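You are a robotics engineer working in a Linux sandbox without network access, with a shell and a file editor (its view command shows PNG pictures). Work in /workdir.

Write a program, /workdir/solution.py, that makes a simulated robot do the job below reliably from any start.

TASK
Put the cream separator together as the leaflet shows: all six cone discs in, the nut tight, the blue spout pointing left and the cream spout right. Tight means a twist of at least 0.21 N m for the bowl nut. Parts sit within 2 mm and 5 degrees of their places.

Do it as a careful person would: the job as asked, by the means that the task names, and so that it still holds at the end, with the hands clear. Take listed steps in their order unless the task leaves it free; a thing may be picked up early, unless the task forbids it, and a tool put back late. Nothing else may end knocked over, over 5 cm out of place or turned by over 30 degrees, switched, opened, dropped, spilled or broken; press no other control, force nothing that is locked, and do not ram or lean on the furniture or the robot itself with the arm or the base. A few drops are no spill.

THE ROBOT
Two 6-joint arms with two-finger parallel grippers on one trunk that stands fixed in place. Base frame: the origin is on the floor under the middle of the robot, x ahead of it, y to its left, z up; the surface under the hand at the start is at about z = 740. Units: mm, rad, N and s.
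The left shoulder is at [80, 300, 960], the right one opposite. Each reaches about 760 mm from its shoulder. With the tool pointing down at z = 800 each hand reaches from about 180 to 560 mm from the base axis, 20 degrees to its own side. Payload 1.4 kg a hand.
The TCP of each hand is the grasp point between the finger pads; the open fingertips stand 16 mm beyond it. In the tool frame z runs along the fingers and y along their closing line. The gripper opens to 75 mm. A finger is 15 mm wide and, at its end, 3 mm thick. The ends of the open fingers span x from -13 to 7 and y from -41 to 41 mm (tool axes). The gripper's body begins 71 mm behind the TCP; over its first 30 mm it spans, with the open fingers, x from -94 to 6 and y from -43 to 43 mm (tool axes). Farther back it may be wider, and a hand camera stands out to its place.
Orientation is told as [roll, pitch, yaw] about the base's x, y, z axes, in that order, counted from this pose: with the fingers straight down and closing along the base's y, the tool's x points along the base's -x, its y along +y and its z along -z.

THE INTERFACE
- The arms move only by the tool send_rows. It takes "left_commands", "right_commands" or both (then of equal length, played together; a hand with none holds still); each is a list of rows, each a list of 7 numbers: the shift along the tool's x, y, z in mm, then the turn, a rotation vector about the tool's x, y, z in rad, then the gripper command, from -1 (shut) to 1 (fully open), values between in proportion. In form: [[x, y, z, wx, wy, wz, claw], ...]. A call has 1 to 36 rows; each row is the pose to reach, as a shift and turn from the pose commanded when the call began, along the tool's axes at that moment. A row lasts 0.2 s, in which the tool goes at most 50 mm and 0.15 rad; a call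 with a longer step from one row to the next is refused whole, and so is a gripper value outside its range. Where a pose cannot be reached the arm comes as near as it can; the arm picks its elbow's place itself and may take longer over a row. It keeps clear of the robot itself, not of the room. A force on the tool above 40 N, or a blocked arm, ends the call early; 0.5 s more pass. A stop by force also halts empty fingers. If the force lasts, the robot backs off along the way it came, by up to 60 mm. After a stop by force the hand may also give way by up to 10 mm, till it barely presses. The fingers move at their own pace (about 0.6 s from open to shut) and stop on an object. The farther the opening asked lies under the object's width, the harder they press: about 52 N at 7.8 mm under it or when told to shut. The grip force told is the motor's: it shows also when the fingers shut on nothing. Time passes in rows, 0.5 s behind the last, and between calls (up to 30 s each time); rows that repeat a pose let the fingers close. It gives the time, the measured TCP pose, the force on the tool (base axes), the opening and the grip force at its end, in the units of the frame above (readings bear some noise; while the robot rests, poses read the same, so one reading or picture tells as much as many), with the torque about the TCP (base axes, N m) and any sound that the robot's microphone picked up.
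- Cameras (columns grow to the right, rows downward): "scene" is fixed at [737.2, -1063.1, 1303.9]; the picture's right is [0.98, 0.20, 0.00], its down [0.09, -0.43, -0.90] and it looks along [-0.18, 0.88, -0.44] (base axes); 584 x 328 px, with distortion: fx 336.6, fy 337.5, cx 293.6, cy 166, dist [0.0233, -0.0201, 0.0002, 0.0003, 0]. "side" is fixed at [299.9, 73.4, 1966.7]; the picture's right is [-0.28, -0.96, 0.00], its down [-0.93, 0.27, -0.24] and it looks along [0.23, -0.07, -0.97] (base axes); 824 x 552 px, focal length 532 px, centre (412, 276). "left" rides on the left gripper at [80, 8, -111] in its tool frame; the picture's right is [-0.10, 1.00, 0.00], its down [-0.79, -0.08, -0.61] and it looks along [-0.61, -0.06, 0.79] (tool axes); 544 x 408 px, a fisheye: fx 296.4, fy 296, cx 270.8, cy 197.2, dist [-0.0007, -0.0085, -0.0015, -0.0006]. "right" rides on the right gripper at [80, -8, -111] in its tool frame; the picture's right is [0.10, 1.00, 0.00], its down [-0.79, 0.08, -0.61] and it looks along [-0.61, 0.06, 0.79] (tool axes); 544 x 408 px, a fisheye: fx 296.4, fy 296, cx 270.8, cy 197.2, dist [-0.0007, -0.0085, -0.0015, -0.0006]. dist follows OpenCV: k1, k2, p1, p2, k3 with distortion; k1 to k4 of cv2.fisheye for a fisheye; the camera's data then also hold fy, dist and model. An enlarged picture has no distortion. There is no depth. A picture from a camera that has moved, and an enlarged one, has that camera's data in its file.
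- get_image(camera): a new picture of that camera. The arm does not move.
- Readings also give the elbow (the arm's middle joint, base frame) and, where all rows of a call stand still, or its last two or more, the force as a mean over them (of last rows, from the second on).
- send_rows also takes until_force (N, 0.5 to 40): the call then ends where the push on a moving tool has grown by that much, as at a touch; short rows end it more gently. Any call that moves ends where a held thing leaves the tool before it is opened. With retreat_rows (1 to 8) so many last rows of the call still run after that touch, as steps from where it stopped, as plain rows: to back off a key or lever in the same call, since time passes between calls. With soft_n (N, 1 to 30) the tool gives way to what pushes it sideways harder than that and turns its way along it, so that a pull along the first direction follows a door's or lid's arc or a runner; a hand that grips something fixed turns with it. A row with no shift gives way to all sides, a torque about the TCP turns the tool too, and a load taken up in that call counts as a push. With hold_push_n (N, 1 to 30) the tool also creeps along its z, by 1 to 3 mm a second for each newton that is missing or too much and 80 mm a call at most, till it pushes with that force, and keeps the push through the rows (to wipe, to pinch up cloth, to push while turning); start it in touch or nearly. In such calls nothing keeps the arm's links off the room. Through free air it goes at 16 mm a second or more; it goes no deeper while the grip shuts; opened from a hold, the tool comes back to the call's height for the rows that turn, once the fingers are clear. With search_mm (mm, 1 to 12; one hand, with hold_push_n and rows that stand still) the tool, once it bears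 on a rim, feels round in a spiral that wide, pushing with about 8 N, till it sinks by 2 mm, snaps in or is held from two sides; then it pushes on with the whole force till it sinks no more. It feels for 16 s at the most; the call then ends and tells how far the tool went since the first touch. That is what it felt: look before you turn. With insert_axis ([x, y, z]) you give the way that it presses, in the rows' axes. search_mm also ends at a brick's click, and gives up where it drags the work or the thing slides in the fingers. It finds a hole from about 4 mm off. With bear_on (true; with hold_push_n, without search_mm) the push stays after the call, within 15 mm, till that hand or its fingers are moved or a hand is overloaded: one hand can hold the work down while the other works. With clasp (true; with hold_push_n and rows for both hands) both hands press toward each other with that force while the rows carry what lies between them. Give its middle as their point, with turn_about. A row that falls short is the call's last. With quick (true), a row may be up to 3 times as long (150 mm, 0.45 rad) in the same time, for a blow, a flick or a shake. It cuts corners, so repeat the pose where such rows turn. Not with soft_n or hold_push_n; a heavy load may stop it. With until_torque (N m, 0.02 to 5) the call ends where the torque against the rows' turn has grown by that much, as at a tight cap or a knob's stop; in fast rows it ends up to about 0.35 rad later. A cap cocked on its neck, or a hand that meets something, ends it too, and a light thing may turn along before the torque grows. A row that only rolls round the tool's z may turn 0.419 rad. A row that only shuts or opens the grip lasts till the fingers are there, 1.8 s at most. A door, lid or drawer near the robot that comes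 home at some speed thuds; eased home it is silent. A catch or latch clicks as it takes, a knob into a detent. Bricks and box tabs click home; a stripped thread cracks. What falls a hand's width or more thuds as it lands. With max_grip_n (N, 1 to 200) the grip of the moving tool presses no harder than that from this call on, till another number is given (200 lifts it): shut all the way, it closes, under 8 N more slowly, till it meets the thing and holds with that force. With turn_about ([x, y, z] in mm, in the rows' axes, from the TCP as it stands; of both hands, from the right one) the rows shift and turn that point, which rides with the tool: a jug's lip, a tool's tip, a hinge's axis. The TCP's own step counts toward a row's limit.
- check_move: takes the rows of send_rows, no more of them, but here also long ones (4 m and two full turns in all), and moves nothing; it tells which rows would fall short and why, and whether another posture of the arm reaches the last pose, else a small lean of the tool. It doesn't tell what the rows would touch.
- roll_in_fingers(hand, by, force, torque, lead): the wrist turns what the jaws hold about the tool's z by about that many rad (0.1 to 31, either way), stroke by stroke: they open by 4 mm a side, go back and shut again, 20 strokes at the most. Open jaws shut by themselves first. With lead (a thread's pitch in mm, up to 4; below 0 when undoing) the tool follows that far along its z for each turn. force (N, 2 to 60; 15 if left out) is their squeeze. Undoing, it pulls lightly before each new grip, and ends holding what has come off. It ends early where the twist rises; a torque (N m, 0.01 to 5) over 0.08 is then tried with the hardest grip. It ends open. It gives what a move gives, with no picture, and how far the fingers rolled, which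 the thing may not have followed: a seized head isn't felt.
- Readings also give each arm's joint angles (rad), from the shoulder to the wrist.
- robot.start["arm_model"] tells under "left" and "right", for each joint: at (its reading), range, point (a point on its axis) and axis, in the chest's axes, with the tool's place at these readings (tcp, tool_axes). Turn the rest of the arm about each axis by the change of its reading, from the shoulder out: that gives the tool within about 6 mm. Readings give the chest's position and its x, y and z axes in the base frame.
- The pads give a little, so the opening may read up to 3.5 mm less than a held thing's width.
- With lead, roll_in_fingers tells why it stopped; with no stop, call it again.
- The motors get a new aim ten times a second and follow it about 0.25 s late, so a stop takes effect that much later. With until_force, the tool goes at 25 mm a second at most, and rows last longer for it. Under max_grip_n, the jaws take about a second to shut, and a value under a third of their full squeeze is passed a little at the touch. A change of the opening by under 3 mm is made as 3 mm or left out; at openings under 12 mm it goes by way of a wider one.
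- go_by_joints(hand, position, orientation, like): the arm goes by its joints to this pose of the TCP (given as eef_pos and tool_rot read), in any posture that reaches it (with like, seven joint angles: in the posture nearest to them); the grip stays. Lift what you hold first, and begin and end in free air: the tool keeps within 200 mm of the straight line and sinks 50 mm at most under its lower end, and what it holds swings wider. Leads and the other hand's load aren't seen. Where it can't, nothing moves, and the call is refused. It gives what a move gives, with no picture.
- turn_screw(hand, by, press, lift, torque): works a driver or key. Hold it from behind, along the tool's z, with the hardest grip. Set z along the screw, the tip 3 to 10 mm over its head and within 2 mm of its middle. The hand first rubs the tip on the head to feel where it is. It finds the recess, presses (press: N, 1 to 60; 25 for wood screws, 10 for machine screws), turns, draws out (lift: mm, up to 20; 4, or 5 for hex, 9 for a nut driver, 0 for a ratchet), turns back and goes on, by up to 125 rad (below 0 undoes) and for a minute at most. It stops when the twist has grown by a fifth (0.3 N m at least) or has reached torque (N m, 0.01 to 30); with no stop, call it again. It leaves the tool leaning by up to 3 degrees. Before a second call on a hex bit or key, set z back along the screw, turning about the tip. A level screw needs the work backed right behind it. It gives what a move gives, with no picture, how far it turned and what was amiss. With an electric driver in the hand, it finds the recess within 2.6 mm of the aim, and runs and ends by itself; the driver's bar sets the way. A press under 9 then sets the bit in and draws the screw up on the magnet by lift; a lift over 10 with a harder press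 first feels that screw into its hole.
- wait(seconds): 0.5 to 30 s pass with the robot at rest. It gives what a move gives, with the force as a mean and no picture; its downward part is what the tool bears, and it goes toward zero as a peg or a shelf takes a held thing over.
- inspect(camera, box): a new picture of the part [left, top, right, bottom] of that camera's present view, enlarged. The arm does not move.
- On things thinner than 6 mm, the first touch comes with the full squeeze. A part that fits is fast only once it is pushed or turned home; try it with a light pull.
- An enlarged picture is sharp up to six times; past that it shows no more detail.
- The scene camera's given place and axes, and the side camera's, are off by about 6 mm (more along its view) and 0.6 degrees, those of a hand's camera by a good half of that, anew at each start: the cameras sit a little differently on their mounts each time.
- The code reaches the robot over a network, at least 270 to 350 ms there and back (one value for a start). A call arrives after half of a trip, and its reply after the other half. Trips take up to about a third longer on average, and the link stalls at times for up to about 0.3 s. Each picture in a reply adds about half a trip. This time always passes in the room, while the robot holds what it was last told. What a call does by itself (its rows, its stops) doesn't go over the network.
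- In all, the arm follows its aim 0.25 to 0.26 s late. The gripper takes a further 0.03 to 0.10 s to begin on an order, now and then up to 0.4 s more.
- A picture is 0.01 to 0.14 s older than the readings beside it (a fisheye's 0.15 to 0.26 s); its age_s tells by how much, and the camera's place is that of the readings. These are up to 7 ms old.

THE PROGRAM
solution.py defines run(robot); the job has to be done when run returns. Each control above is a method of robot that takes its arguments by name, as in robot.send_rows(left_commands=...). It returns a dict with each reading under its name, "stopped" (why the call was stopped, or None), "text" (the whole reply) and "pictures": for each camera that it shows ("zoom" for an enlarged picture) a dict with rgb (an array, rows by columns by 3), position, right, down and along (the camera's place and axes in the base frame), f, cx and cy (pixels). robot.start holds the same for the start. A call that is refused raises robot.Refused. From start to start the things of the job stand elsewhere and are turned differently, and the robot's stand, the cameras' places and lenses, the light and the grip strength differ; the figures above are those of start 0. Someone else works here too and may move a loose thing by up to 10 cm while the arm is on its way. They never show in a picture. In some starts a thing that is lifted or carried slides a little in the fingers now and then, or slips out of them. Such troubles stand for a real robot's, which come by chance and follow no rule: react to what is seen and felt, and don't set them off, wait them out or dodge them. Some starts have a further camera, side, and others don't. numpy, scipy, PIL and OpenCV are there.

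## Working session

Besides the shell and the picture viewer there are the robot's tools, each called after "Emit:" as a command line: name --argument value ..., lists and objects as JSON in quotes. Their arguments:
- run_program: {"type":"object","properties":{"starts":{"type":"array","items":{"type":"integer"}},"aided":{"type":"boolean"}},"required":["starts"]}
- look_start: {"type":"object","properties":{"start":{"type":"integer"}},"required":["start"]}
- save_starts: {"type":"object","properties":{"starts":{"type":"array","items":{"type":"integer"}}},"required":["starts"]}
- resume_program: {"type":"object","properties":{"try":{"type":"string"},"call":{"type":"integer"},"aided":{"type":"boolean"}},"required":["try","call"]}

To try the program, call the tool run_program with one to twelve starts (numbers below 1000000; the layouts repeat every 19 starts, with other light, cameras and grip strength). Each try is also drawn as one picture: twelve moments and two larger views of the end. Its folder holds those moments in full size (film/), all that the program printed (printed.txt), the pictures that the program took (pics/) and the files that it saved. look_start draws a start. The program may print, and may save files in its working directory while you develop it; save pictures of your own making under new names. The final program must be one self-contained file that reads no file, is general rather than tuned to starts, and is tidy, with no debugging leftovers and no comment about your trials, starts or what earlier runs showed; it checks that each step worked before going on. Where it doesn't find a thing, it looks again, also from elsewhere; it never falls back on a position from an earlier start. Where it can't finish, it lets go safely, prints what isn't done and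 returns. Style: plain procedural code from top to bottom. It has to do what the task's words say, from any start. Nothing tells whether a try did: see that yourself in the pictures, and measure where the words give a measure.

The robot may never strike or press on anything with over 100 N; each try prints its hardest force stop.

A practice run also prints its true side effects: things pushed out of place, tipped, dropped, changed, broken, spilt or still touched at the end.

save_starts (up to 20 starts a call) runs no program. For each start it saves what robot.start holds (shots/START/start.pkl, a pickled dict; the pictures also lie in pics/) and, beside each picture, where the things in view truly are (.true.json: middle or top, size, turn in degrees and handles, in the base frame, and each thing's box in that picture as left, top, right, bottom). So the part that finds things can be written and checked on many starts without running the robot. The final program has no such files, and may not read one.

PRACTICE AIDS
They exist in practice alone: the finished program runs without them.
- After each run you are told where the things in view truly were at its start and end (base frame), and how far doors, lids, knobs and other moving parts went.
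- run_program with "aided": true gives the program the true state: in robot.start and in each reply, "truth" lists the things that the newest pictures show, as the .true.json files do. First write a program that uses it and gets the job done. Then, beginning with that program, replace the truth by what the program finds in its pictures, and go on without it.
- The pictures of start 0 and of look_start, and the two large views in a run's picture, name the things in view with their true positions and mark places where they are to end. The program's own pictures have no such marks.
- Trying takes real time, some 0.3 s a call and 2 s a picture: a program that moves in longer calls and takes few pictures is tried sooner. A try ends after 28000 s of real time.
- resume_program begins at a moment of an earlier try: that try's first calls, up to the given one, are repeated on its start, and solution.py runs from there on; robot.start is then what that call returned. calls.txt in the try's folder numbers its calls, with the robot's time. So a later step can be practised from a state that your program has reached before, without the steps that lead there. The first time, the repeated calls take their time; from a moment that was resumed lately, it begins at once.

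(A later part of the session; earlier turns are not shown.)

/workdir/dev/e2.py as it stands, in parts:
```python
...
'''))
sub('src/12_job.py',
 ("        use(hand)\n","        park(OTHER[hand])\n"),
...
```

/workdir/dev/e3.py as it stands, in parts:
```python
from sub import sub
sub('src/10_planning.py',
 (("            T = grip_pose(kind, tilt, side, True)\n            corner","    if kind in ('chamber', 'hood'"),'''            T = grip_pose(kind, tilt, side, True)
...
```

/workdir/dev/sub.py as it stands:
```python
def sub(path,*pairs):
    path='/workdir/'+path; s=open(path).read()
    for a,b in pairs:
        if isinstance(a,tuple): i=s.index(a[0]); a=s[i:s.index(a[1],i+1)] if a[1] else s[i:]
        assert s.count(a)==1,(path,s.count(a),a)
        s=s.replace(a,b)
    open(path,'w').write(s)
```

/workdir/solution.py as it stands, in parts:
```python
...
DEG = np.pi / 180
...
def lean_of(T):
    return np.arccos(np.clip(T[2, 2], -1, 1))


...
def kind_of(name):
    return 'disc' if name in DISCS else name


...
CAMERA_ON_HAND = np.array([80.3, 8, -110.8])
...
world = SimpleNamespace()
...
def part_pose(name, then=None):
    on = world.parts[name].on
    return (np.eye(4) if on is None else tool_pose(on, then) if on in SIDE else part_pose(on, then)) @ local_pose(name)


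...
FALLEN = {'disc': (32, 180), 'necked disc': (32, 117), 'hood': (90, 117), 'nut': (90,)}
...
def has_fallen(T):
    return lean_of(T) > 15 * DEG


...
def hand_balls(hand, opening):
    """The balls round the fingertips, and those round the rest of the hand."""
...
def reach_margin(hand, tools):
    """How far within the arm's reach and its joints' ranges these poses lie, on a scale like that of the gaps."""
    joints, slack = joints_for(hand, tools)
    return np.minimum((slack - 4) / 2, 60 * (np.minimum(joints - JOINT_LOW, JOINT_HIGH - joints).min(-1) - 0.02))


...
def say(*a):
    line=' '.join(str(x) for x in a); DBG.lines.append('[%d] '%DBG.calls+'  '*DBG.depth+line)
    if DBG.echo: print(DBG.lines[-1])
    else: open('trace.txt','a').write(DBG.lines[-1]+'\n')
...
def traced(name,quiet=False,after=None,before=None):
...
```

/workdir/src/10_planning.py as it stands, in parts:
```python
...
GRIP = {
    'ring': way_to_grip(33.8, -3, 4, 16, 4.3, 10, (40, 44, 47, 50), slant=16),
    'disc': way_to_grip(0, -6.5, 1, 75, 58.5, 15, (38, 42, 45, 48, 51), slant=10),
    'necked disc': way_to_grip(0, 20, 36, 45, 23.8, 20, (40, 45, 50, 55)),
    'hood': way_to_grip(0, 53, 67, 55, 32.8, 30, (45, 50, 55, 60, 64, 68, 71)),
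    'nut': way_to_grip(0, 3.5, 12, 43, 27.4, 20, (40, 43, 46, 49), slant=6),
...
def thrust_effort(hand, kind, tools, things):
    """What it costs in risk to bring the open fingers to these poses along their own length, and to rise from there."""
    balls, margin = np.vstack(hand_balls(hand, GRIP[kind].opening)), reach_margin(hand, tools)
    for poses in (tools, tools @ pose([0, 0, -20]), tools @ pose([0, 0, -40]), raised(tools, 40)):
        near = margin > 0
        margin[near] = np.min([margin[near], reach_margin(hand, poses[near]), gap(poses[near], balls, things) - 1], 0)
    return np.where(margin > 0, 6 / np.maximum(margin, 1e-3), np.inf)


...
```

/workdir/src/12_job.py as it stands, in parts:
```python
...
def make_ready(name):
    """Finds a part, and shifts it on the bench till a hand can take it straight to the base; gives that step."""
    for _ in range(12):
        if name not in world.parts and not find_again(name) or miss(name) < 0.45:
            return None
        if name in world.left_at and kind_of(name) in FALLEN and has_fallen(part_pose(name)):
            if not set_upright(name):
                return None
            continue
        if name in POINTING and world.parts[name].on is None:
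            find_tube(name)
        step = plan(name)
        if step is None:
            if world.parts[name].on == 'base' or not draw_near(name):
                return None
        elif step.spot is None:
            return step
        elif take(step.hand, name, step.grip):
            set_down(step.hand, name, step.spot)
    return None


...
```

View /workdir/tmp/a.png

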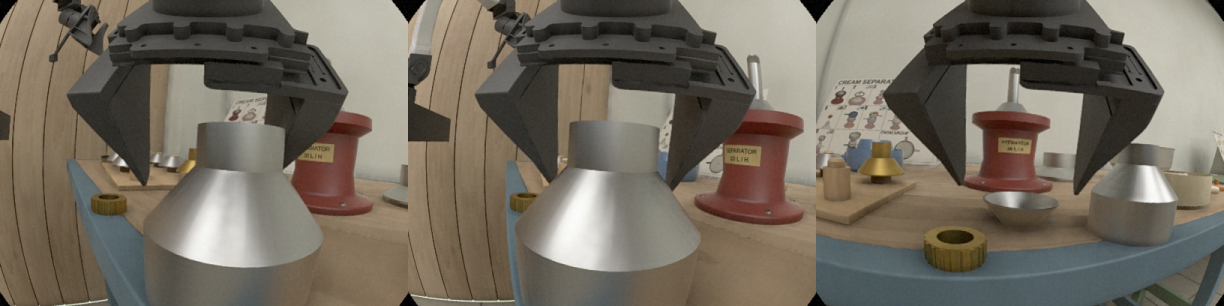

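```bash
cd /workdir && cat > /tmp/e.py <<'EOF'
from sub import sub
sub('src/10_planning.py',
('''    """What it costs in risk to bring the open fingers to these poses along their own length, and to rise from there."""
    balls, margin = np.vstack(hand_balls(hand, GRIP[kind].opening)), reach_margin(hand, tools)
''','''    """What it costs in risk to bring the open fingers to these poses along their own length, with nothing in the
    camera's line of sight, and to rise from there."""
    sight = np.c_[np.outer([0.3, 0.5, 0.7], CAMERA_ON_HAND), np.zeros(3)]
    balls, margin = np.vstack([*hand_balls(hand, GRIP[kind].opening), sight]), reach_margin(hand, tools)
'''))
sub('src/12_job.py',
("        if name in world.left_at and kind_of(name) in FALLEN and has_fallen(part_pose(name)):","        if world.parts[name].on is None and has_fallen(part_pose(name)):"))
EOF
cd dev && PYTHONPATH=. python /tmp/e.py; cd .. && echo "DBG.save=False" > dev/nosave.py && cat >> dev/nosave.py <<'EOF'
traced('set_upright'); traced('find_fallen',quiet=True,after=lambda r,p,n:say('FALLEN',n,*((part_pose(n)[:3,3],'lean %.0f az %.0f'%(lean_of(part_pose(n))/DEG,np.arctan2(part_pose(n)[1,2],part_pose(n)[0,2])/DEG)) if n in world.parts else ('none',))))
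EOF
python dev/fal4.py a | cut -c1-150 | head -8; dev/mk.sh dev/full.py dev/nosave.py && python -c "import ast;ast.parse(open('/workdir/solution.py').read())"; cat src/[0-9]*.py | awk 'length>120'
```

```text
hood [450. -60. 785.] lean 117 az 0 NONE 0 s
hood [450. -60. 785.] lean 117 az   45 l cost 18.9 pick [-33.  64.  56.  50.  -1. -81.] end [-56.  45. 118. -64. -25.  -3.] [ 400. -100.  794.] lean 3
hood [450. -60. 785.] lean 117 az   90 l cost 5.5 pick [-29.  48.  97.   8.  40.  54.] end [-65.  64.  74.  26. -58. 100.] [ 420. -100.  750.] lean 13
hood [450. -60. 785.] lean 117 az  135 r cost 3.1 pick [50. 57. 75. 54. 47. 97.] end [ 53.  48. 107.  28.  58. -84.] [ 400. -100.  750.] lean 13 5 s
hood [450. -60. 785.] lean 117 az  180 r cost 3.1 pick [ 45.  34. 128. -16.  32.  35.] end [ 53.  48. 107.  28.  58. -84.] [ 400. -100.  750.] lean 13
hood [450. -60. 785.] lean 117 az -135 r cost 3.1 pick [ 26.  31. 136. -31. -13. -13.] end [ 53.  48. 107.  28.  58. -84.] [ 400. -100.  750.] lean 13
hood [450. -60. 785.] lean 117 az  -90 r cost 3.4 pick [ 17.  44.  98.  27. -34. -69.] end [  56.   50.  112.   10.   67. -101.] [400. -80. 750.] lean
hood [450. -60. 785.] lean 117 az -45 NONE 0 s
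```

Emit:
run_program --starts '[184,173,175,176,177,179,180,182]'

```text
start 184: the program ran to its end; ended at 1716 s after 657 calls; force stops 0; side effects: none; picture: runs/062_start184/film.png
truly, at the start (base frame, mm): sealing ring middle [448.0, 458.0, 762.0], turned -87.0 degrees; cone disc middle [453.0, 370.0, 769.0], turned -87.0 degrees; cone disc middle [458.0, 282.0, 769.0], turned -87.0 degrees; cone disc middle [463.0, 194.0, 769.0], turned -87.0 degrees; cone disc middle [538.0, 463.0, 769.0], turned -87.0 degrees; cone disc middle [543.0, 375.0, 769.0], turned -87.0 degrees; cone disc middle [548.0, 287.0, 769.0], turned -87.0 degrees; necked disc middle [553.0, 199.0, 778.0], turned -87.0 degrees; bowl hood middle [524.0, 94.0, 773.0], turned 72.0 degrees; milk spout middle [691.0, 263.0, 770.0], turned 89.0 degrees; cream spout middle [485.0, -105.0, 761.0], turned -175.0 degrees; float chamber middle [679.0, -119.0, 768.0], turned -9.0 degrees; float middle [517.0, -268.0, 752.0], turned 162.0 degrees; milk can middle [751.0, -413.0, 783.0], turned 18.0 degrees; bowl nut middle [574.0, -1.0, 746.0], turned -18.0 degrees; peg board middle [500.0, 328.0, 760.0], turned -87.0 degrees
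truly, at the end (base frame, mm): sealing ring middle [645.0, 49.0, 850.0], turned -157.0 degrees; cone disc middle [645.0, 50.0, 863.0], turned -128.0 degrees; cone disc middle [645.0, 50.0, 867.0], turned -99.0 degrees; cone disc middle [645.0, 50.0, 871.0], turned -99.0 degrees; cone disc middle [645.0, 50.0, 879.0], turned -126.0 degrees; cone disc middle [644.0, 50.0, 883.0], turned -108.0 degrees; necked disc middle [645.0, 50.0, 896.0], turned -95.0 degrees; bowl hood middle [645.0, 50.0, 885.0], turned 67.0 degrees; milk spout middle [646.0, 86.0, 870.0], turned 89.0 degrees; cream spout middle [646.0, 13.0, 897.0], turned -89.0 degrees; float chamber middle [646.0, 50.0, 940.0], turned 5.0 degrees; float middle [645.0, 51.0, 950.0], turned -172.0 degrees; milk can middle [645.0, 49.0, 1003.0], turned 74.0 degrees; peg board middle [500.0, 328.0, 760.0], turned -87.0 degrees
truly, parts that move: separator crank turns from 0 (shut) to 360 (open) degrees: -0 at the start, -0 to -0 on the way, -0 at the end
The separator is put together.
calls 657 clock 1712.2 wall 16:12 16:33

start 173: the program ran to its end; ended at 1521 s after 578 calls; force stops 0; side effects: none; picture: runs/062_start173/film.png
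truly, at the start (base frame, mm): sealing ring middle [446.0, 349.0, 762.0], turned -93.0 degrees; cone disc middle [443.0, 261.0, 769.0], turned -93.0 degrees; cone disc middle [439.0, 173.0, 769.0], turned -93.0 degrees; cone disc middle [435.0, 85.0, 769.0], turned -93.0 degrees; cone disc middle [536.0, 345.0, 769.0], turned -93.0 degrees; cone disc middle [532.0, 257.0, 769.0], turned -93.0 degrees; cone disc middle [529.0, 169.0, 769.0], turned -93.0 degrees; necked disc middle [525.0, 81.0, 778.0], turned -93.0 degrees; bowl hood middle [751.0, -243.0, 773.0], turned 122.0 degrees; milk spout middle [670.0, 162.0, 770.0], turned -93.0 degrees; cream spout middle [448.0, -285.0, 761.0], turned -79.0 degrees; float chamber middle [621.0, -296.0, 768.0], turned -87.0 degrees; float middle [488.0, -573.0, 752.0], turned 53.0 degrees; milk can middle [680.0, -534.0, 783.0], turned 73.0 degrees; bowl nut middle [471.0, -50.0, 746.0], turned 95.0 degrees; peg board middle [486.0, 215.0, 760.0], turned -93.0 degrees
truly, at the end (base frame, mm): sealing ring middle [595.0, -99.0, 850.0], turned -171.0 degrees; cone disc middle [595.0, -100.0, 871.0], turned -123.0 degrees; cone disc middle [595.0, -100.0, 867.0], turned -127.0 degrees; cone disc middle [595.0, -100.0, 863.0], turned -122.0 degrees; cone disc middle [595.0, -100.0, 882.0], turned -112.0 degrees; cone disc middle [595.0, -100.0, 878.0], turned -140.0 degrees; cone disc middle [595.0, -100.0, 875.0], turned -143.0 degrees; necked disc middle [595.0, -100.0, 895.0], turned -112.0 degrees; bowl hood middle [595.0, -100.0, 885.0], turned 151.0 degrees; milk spout middle [596.0, -63.0, 870.0], turned 89.0 degrees; cream spout middle [597.0, -137.0, 897.0], turned -88.0 degrees; float chamber middle [595.0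, -100.0, 940.0], turned -68.0 degrees; float middle [595.0, -99.0, 950.0], turned 102.0 degrees; milk can middle [595.0, -100.0, 1003.0], turned 118.0 degrees; peg board middle [485.0, 215.0, 760.0], turned -93.0 degrees
truly, parts that move: separator crank turns from 0 (shut) to 360 (open) degrees: -0 at the start, -0 to -0 on the way, -0 at the end
The separator is put together.
calls 578 clock 1517.8 wall 16:12 16:31

start 175: the program ran to its end; ended at 1600 s after 648 calls; force stops 0; side effects: none; picture: runs/062_start175/film.png
truly, at the start (base frame, mm): sealing ring middle [437.0, 328.0, 762.0], turned -97.0 degrees; cone disc middle [426.0, 241.0, 769.0], turned -97.0 degrees; cone disc middle [416.0, 154.0, 769.0], turned -97.0 degrees; cone disc middle [405.0, 66.0, 769.0], turned -97.0 degrees; cone disc middle [526.0, 318.0, 769.0], turned -97.0 degrees; cone disc middle [515.0, 230.0, 769.0], turned -97.0 degrees; cone disc middle [505.0, 143.0, 769.0], turned -97.0 degrees; necked disc middle [494.0, 56.0, 778.0], turned -97.0 degrees; bowl hood middle [491.0, -130.0, 773.0], turned -84.0 degrees; milk spout middle [659.0, 141.0, 770.0], turned -84.0 degrees; cream spout middle [426.0, -286.0, 761.0], turned -89.0 degrees; float chamber middle [696.0, -210.0, 768.0], turned -132.0 degrees; float middle [504.0, -440.0, 752.0], turned 87.0 degrees; milk can middle [799.0, -486.0, 783.0], turned 53.0 degrees; bowl nut middle [457.0, -43.0, 746.0], turned 161.0 degrees; peg board middle [465.0, 192.0, 760.0], turned -97.0 degrees
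truly, at the end (base frame, mm): sealing ring middle [595.0, -101.0, 850.0], turned -177.0 degrees; cone disc middle [595.0, -100.0, 871.0], turned -133.0 degrees; cone disc middle [595.0, -100.0, 867.0], turned -134.0 degrees; cone disc middle [595.0, -100.0, 882.0], turned -103.0 degrees; cone disc middle [595.0, -100.0, 878.0], turned -144.0 degrees; cone disc middle [595.0, -100.0, 875.0], turned -134.0 degrees; necked disc middle [595.0, -100.0, 895.0], turned -116.0 degrees; bowl hood middle [595.0, -100.0, 885.0], turned -73.0 degrees; milk spout middle [596.0, -63.0, 870.0], turned 90.0 degrees; cream spout middle [596.0, -137.0, 897.0], turned -89.0 degrees; float chamber middle [595.0, -100.0, 940.0], turned -135.0 degrees; float middle [596.0, -100.0, 950.0], turned 122.0 degrees; milk can middle [595.0, -101.0, 1003.0], turned 90.0 degrees; bowl nut middle [595.0, -100.0, 925.0], turned -126.0 degrees; peg board middle [465.0, 192.0, 760.0], turned -97.0 degrees
truly, parts that move: separator crank turns from 0 (shut) to 360 (open) degrees: -0 at the start, -0 to -0 on the way, -0 at the end
The separator is put together.
calls 648 clock 1596.6 wall 16:12 16:33

start 176: the program ran to its end; ended at 1711 s after 667 calls; force stops 0; side effects: none; picture: runs/062_start176/film.png
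truly, at the start (base frame, mm): sealing ring middle [432.0, 464.0, 762.0], turned -91.0 degrees; cone disc middle [430.0, 376.0, 769.0], turned -91.0 degrees; cone disc middle [429.0, 288.0, 769.0], turned -91.0 degrees; cone disc middle [427.0, 200.0, 769.0], turned -91.0 degrees; cone disc middle [522.0, 462.0, 769.0], turned -91.0 degrees; cone disc middle [520.0, 374.0, 769.0], turned -91.0 degrees; cone disc middle [519.0, 286.0, 769.0], turned -91.0 degrees; necked disc middle [517.0, 198.0, 778.0], turned -91.0 degrees; bowl hood middle [481.0, 13.0, 773.0], turned -174.0 degrees; milk spout middle [680.0, 236.0, 770.0], turned 121.0 degrees; cream spout middle [541.0, -225.0, 761.0], turned -65.0 degrees; float chamber middle [773.0, -49.0, 768.0], turned 61.0 degrees; float middle [488.0, -451.0, 752.0], turned -83.0 degrees; milk can middle [709.0, -452.0, 783.0], turned 178.0 degrees; bowl nut middle [413.0, -66.0, 746.0], turned -48.0 degrees; peg board middle [474.0, 331.0, 760.0], turned -91.0 degrees
truly, at the end (base frame, mm): sealing ring middle [596.0, 0.0, 850.0], turned -164.0 degrees; cone disc middle [595.0, 0.0, 871.0], turned -180.0 degrees; cone disc middle [595.0, 0.0, 867.0], turned -125.0 degrees; cone disc middle [594.0, 0.0, 863.0], turned -115.0 degrees; cone disc middle [595.0, 0.0, 878.0], turned -111.0 degrees; cone disc middle [595.0, 0.0, 882.0], turned -122.0 degrees; cone disc middle [595.0, 0.0, 875.0], turned -121.0 degrees; necked disc middle [595.0, 0.0, 895.0], turned -103.0 degrees; bowl hood middle [595.0, 0.0, 885.0], turned -179.0 degrees; milk spout middle [594.0, 38.0, 870.0], turned 91.0 degrees; cream spout middle [595.0, -36.0, 897.0], turned -90.0 degrees; float chamber middle [595.0, 1.0, 940.0], turned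 45.0 degrees; float middle [595.0, 0.0, 950.0], turned -33.0 degrees; milk can middle [595.0, 0.0, 1003.0], turned -140.0 degrees; bowl nut middle [595.0, 0.0, 925.0], turned 50.0 degrees; peg board middle [474.0, 331.0, 760.0], turned -91.0 degrees
truly, parts that move: separator crank turns from 0 (shut) to 360 (open) degrees: -0 at the start, -0 to -0 on the way, -0 at the end
The separator is put together.
calls 667 clock 1707.2 wall 16:12 16:34

start 177: the program ran to its end; ended at 1819 s after 679 calls; force stops 0; side effects: none; picture: runs/062_start177/film.png
truly, at the start (base frame, mm): sealing ring middle [458.0, 345.0, 762.0], turned -97.0 degrees; cone disc middle [447.0, 257.0, 769.0], turned -97.0 degrees; cone disc middle [437.0, 170.0, 769.0], turned -97.0 degrees; cone disc middle [427.0, 83.0, 769.0], turned -97.0 degrees; cone disc middle [547.0, 334.0, 769.0], turned -97.0 degrees; cone disc middle [537.0, 247.0, 769.0], turned -97.0 degrees; cone disc middle [526.0, 159.0, 769.0], turned -97.0 degrees; necked disc middle [516.0, 72.0, 778.0], turned -97.0 degrees; bowl hood middle [477.0, -69.0, 773.0], turned 94.0 degrees; milk spout middle [689.0, 189.0, 770.0], turned 93.0 degrees; cream spout middle [442.0, -340.0, 761.0], turned -99.0 degrees; float chamber middle [695.0, -235.0, 768.0], turned 6.0 degrees; float middle [486.0, -566.0, 752.0], turned 114.0 degrees; milk can middle [656.0, -449.0, 783.0], turned -93.0 degrees; bowl nut middle [365.0, -55.0, 746.0], turned 119.0 degrees; peg board middle [487.0, 208.0, 760.0], turned -97.0 degrees
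truly, at the end (base frame, mm): sealing ring middle [595.0, -101.0, 850.0], turned -171.0 degrees; cone disc middle [595.0, -100.0, 871.0], turned -127.0 degrees; cone disc middle [595.0, -100.0, 867.0], turned -137.0 degrees; cone disc middle [595.0, -100.0, 863.0], turned -116.0 degrees; cone disc middle [595.0, -100.0, 882.0], turned -93.0 degrees; cone disc middle [595.0, -100.0, 878.0], turned -138.0 degrees; cone disc middle [595.0, -100.0, 875.0], turned -137.0 degrees; necked disc middle [595.0, -100.0, 895.0], turned -116.0 degrees; milk spout middle [595.0, -63.0, 870.0], turned 89.0 degrees; cream spout middle [595.0, -137.0, 897.0], turned -90.0 degrees; float chamber middle [595.0, -100.0, 940.0], turned 2.0 degrees; float middle [595.0, -100.0, 950.0], turned 164.0 degrees; milk can middle [595.0, -100.0, 1003.0], turned -60.0 degrees; peg board middle [487.0, 209.0, 760.0], turned -97.0 degrees
truly, parts that move: separator crank turns from 0 (shut) to 360 (open) degrees: -0 at the start, -0 to -0 on the way, -0 at the end
The can has left the fingers.
The separator is put together.
calls 679 clock 1815.5 wall 16:12 16:35

start 179: the program ran to its end; ended at 1880 s after 735 calls; force stops 0; side effects: none; picture: runs/062_start179/film.png
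truly, at the start (base frame, mm): sealing ring middle [404.0, 320.0, 762.0], turned -89.0 degrees; cone disc middle [407.0, 232.0, 769.0], turned -89.0 degrees; cone disc middle [409.0, 144.0, 769.0], turned -89.0 degrees; cone disc middle [411.0, 56.0, 769.0], turned -89.0 degrees; cone disc middle [494.0, 322.0, 769.0], turned -89.0 degrees; cone disc middle [497.0, 234.0, 769.0], turned -89.0 degrees; cone disc middle [499.0, 146.0, 769.0], turned -89.0 degrees; necked disc middle [501.0, 58.0, 778.0], turned -89.0 degrees; bowl hood middle [612.0, 9.0, 773.0], turned -109.0 degrees; milk spout middle [642.0, 215.0, 770.0], turned 105.0 degrees; cream spout middle [517.0, -260.0, 761.0], turned -97.0 degrees; float chamber middle [794.0, -229.0, 768.0], turned -105.0 degrees; float middle [440.0, -553.0, 752.0], turned -94.0 degrees; milk can middle [700.0, -530.0, 783.0], turned -60.0 degrees; bowl nut middle [482.0, -33.0, 746.0], turned 37.0 degrees; peg board middle [453.0, 189.0, 760.0], turned -89.0 degrees
truly, at the end (base frame, mm): sealing ring middle [594.0, -100.0, 850.0], turned -89.0 degrees; cone disc middle [595.0, -100.0, 863.0], turned -125.0 degrees; cone disc middle [595.0, -100.0, 867.0], turned -138.0 degrees; cone disc middle [594.0, -100.0, 882.0], turned -104.0 degrees; cone disc middle [595.0, -100.0, 875.0], turned -114.0 degrees; cone disc middle [594.0, -100.0, 878.0], turned -137.0 degrees; necked disc middle [595.0, -100.0, 895.0], turned -108.0 degrees; bowl hood middle [595.0, -100.0, 885.0], turned -87.0 degrees; milk spout middle [596.0, -63.0, 870.0], turned 89.0 degrees; cream spout middle [596.0, -136.0, 897.0], turned -89.0 degrees; float chamber middle [595.0, -100.0, 940.0], turned -86.0 degrees; float middle [595.0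, -101.0, 950.0], turned -41.0 degrees; milk can middle [595.0, -100.0, 1003.0], turned -26.0 degrees; bowl nut middle [595.0, -100.0, 925.0], turned 108.0 degrees; peg board middle [453.0, 189.0, 760.0], turned -89.0 degrees
truly, parts that move: separator crank turns from 0 (shut) to 360 (open) degrees: -0 at the start, -0 to -0 on the way, -0 at the end
The milk spout has left the fingers.
The separator is put together.
calls 735 clock 1876.2 wall 16:12 16:35

start 180: the program ran to its end; ended at 1686 s after 672 calls; force stops 0; side effects: none; picture: runs/062_start180/film.png
truly, at the start (base frame, mm): sealing ring middle [404.0, 325.0, 762.0], turned -92.0 degrees; cone disc middle [402.0, 238.0, 769.0], turned -92.0 degrees; cone disc middle [399.0, 150.0, 769.0], turned -92.0 degrees; cone disc middle [397.0, 62.0, 769.0], turned -92.0 degrees; cone disc middle [494.0, 323.0, 769.0], turned -92.0 degrees; cone disc middle [492.0, 235.0, 769.0], turned -92.0 degrees; cone disc middle [489.0, 147.0, 769.0], turned -92.0 degrees; necked disc middle [487.0, 59.0, 778.0], turned -92.0 degrees; bowl hood middle [598.0, 24.0, 773.0], turned -72.0 degrees; milk spout middle [646.0, 247.0, 770.0], turned 72.0 degrees; cream spout middle [481.0, -276.0, 761.0], turned 14.0 degrees; float chamber middle [772.0, -156.0, 768.0], turned -9.0 degrees; float middle [420.0, -548.0, 752.0], turned -175.0 degrees; milk can middle [616.0, -484.0, 783.0], turned -86.0 degrees; bowl nut middle [450.0, -63.0, 746.0], turned -160.0 degrees; peg board middle [445.0, 192.0, 760.0], turned -92.0 degrees
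truly, at the end (base frame, mm): sealing ring middle [595.0, -101.0, 850.0], turned -166.0 degrees; cone disc middle [595.0, -100.0, 867.0], turned -133.0 degrees; cone disc middle [595.0, -100.0, 871.0], turned -130.0 degrees; cone disc middle [595.0, -100.0, 882.0], turned -113.0 degrees; cone disc middle [594.0, -100.0, 879.0], turned -115.0 degrees; cone disc middle [595.0, -100.0, 875.0], turned -141.0 degrees; necked disc middle [595.0, -100.0, 895.0], turned -111.0 degrees; bowl hood middle [595.0, -100.0, 885.0], turned -54.0 degrees; milk spout middle [595.0, -63.0, 870.0], turned 91.0 degrees; cream spout middle [594.0, -137.0, 897.0], turned -93.0 degrees; float chamber middle [596.0, -100.0, 940.0], turned 17.0 degrees; float middle [596.0, -100.0, 950.0], turned -121.0 degrees; milk can middle [596.0, -99.0, 1003.0], turned -49.0 degrees; bowl nut middle [595.0, -100.0, 925.0], turned -92.0 degrees; peg board middle [445.0, 192.0, 760.0], turned -92.0 degrees
truly, parts that move: separator crank turns from 0 (shut) to 360 (open) degrees: -0 at the start, -0 to -0 on the way, -0 at the end
The separator is put together.
calls 672 clock 1682.7 wall 16:12 16:35

start 182: the program ran to its end; ended at 1830 s after 727 calls; force stops 0; side effects: none; picture: runs/062_start182/film.png
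truly, at the start (base frame, mm): sealing ring middle [428.0, 343.0, 762.0], turned -95.0 degrees; cone disc middle [421.0, 255.0, 769.0], turned -95.0 degrees; cone disc middle [413.0, 168.0, 769.0], turned -95.0 degrees; cone disc middle [406.0, 80.0, 769.0], turned -95.0 degrees; cone disc middle [518.0, 335.0, 769.0], turned -95.0 degrees; cone disc middle [510.0, 248.0, 769.0], turned -95.0 degrees; cone disc middle [503.0, 160.0, 769.0], turned -95.0 degrees; necked disc middle [496.0, 72.0, 778.0], turned -95.0 degrees; bowl hood middle [751.0, -44.0, 773.0], turned -176.0 degrees; milk spout middle [644.0, 142.0, 770.0], turned 95.0 degrees; cream spout middle [437.0, -280.0, 761.0], turned -89.0 degrees; float chamber middle [706.0, -243.0, 768.0], turned -47.0 degrees; float middle [486.0, -553.0, 752.0], turned -176.0 degrees; milk can middle [678.0, -501.0, 783.0], turned 140.0 degrees; bowl nut middle [425.0, -55.0, 746.0], turned -134.0 degrees; peg board middle [462.0, 208.0, 760.0], turned -95.0 degrees
truly, at the end (base frame, mm): sealing ring middle [596.0, -100.0, 850.0], turned -170.0 degrees; cone disc middle [595.0, -100.0, 871.0], turned -135.0 degrees; cone disc middle [595.0, -100.0, 867.0], turned -136.0 degrees; cone disc middle [595.0, -100.0, 863.0], turned -125.0 degrees; cone disc middle [595.0, -100.0, 883.0], turned -102.0 degrees; cone disc middle [595.0, -100.0, 879.0], turned -139.0 degrees; cone disc middle [595.0, -100.0, 875.0], turned -143.0 degrees; necked disc middle [595.0, -100.0, 896.0], turned -113.0 degrees; bowl hood middle [594.0, -100.0, 885.0], turned 171.0 degrees; milk spout middle [595.0, -63.0, 870.0], turned 90.0 degrees; cream spout middle [596.0, -137.0, 897.0], turned -88.0 degrees; float chamber middle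 [595.0, -100.0, 940.0], turned -47.0 degrees; float middle [595.0, -100.0, 950.0], turned -125.0 degrees; milk can middle [596.0, -100.0, 1003.0], turned 177.0 degrees; bowl nut middle [595.0, -100.0, 925.0], turned -56.0 degrees; peg board middle [462.0, 208.0, 760.0], turned -95.0 degrees
truly, parts that move: separator crank turns from 0 (shut) to 360 (open) degrees: -0 at the start, -0 to -0 on the way, -0 at the end
The separator is put together.
calls 727 clock 1827.4 wall 16:12 16:36
```

```bash
cd /workdir && cat src/[0-9]*.py > solution.py && cp solution.py tmp/final_063.py && wc -l solution.py && awk 'length>120' solution.py | wc -l && python -m py_compile solution.py && grep -n -i "truth\|open(\|imwrite\|pickle\|debug\|TODO\|start [0-9]\|trial" solution.py | head -20; grep -h "SHORT\|STOPPED" runs/062_start*/trace.txt | cut -c1-200 | head -30
```

```text
2272 solution.py
0
990:    kind, kept, trials = kind_of(name), (world.mean.copy(), world.cov.copy()), []
1006:        trials.append((np.sum(np.power(fits_in(pictures, name), 4)) if has_its_colour(pictures, name) else 0, T))
1007:    suppose(max(trials, key=lambda trial: trial[0])[1])
[397]     STOPPED stopped in row 17 (left hand): the torque grew by the amount asked; the commanded pose is now the measured one
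[408]     STOPPED stopped in row 3 (left hand): the torque grew by the amount asked; the commanded pose is now the measured one
[397]     STOPPED stopped in row 5 (left hand): the torque grew by the amount asked; the commanded pose is now the measured one
[405]     STOPPED stopped in row 7 (left hand): the torque grew by the amount asked; the commanded pose is now the measured one
[420]     STOPPED stopped in row 7 (left hand): the torque grew by the amount asked; the commanded pose is now the measured one
[428]     STOPPED stopped in row 8 (left hand): the torque grew by the amount asked; the commanded pose is now the measured one
[395]     STOPPED stopped in row 3 (right hand): the torque grew by the amount asked; the commanded pose is now the measured one
[403]     STOPPED stopped in row 4 (right hand): the torque grew by the amount asked; the commanded pose is now the measured one
[616]     STOPPED stopped in row 10 (right hand): the held thing left the tool; the commanded pose is now the measured one
[426]     STOPPED stopped in row 3 (left hand): the torque grew by the amount asked; the commanded pose is now the measured one
[435]     STOPPED stopped in row 4 (left hand): the torque grew by the amount asked; the commanded pose is now the measured one
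[451]     STOPPED stopped in row 7 (left hand): the held thing left the tool; the commanded pose is now the measured one
[414]     STOPPED stopped in row 17 (right hand): the torque grew by the amount asked; the commanded pose is now the measured one
[422]     STOPPED stopped in row 3 (right hand): the torque grew by the amount asked; the commanded pose is now the measured one
[435]     STOPPED stopped in row 18 (right hand): the torque grew by the amount asked; the commanded pose is now the measured one
[443]     STOPPED stopped in row 3 (right hand): the torque grew by the amount asked; the commanded pose is now the measured one
[427]     STOPPED stopped in row 6 (left hand): the torque grew by the amount asked; the commanded pose is now the measured one
[435]     STOPPED stopped in row 7 (left hand): the torque grew by the amount asked; the commanded pose is now the measured one
```

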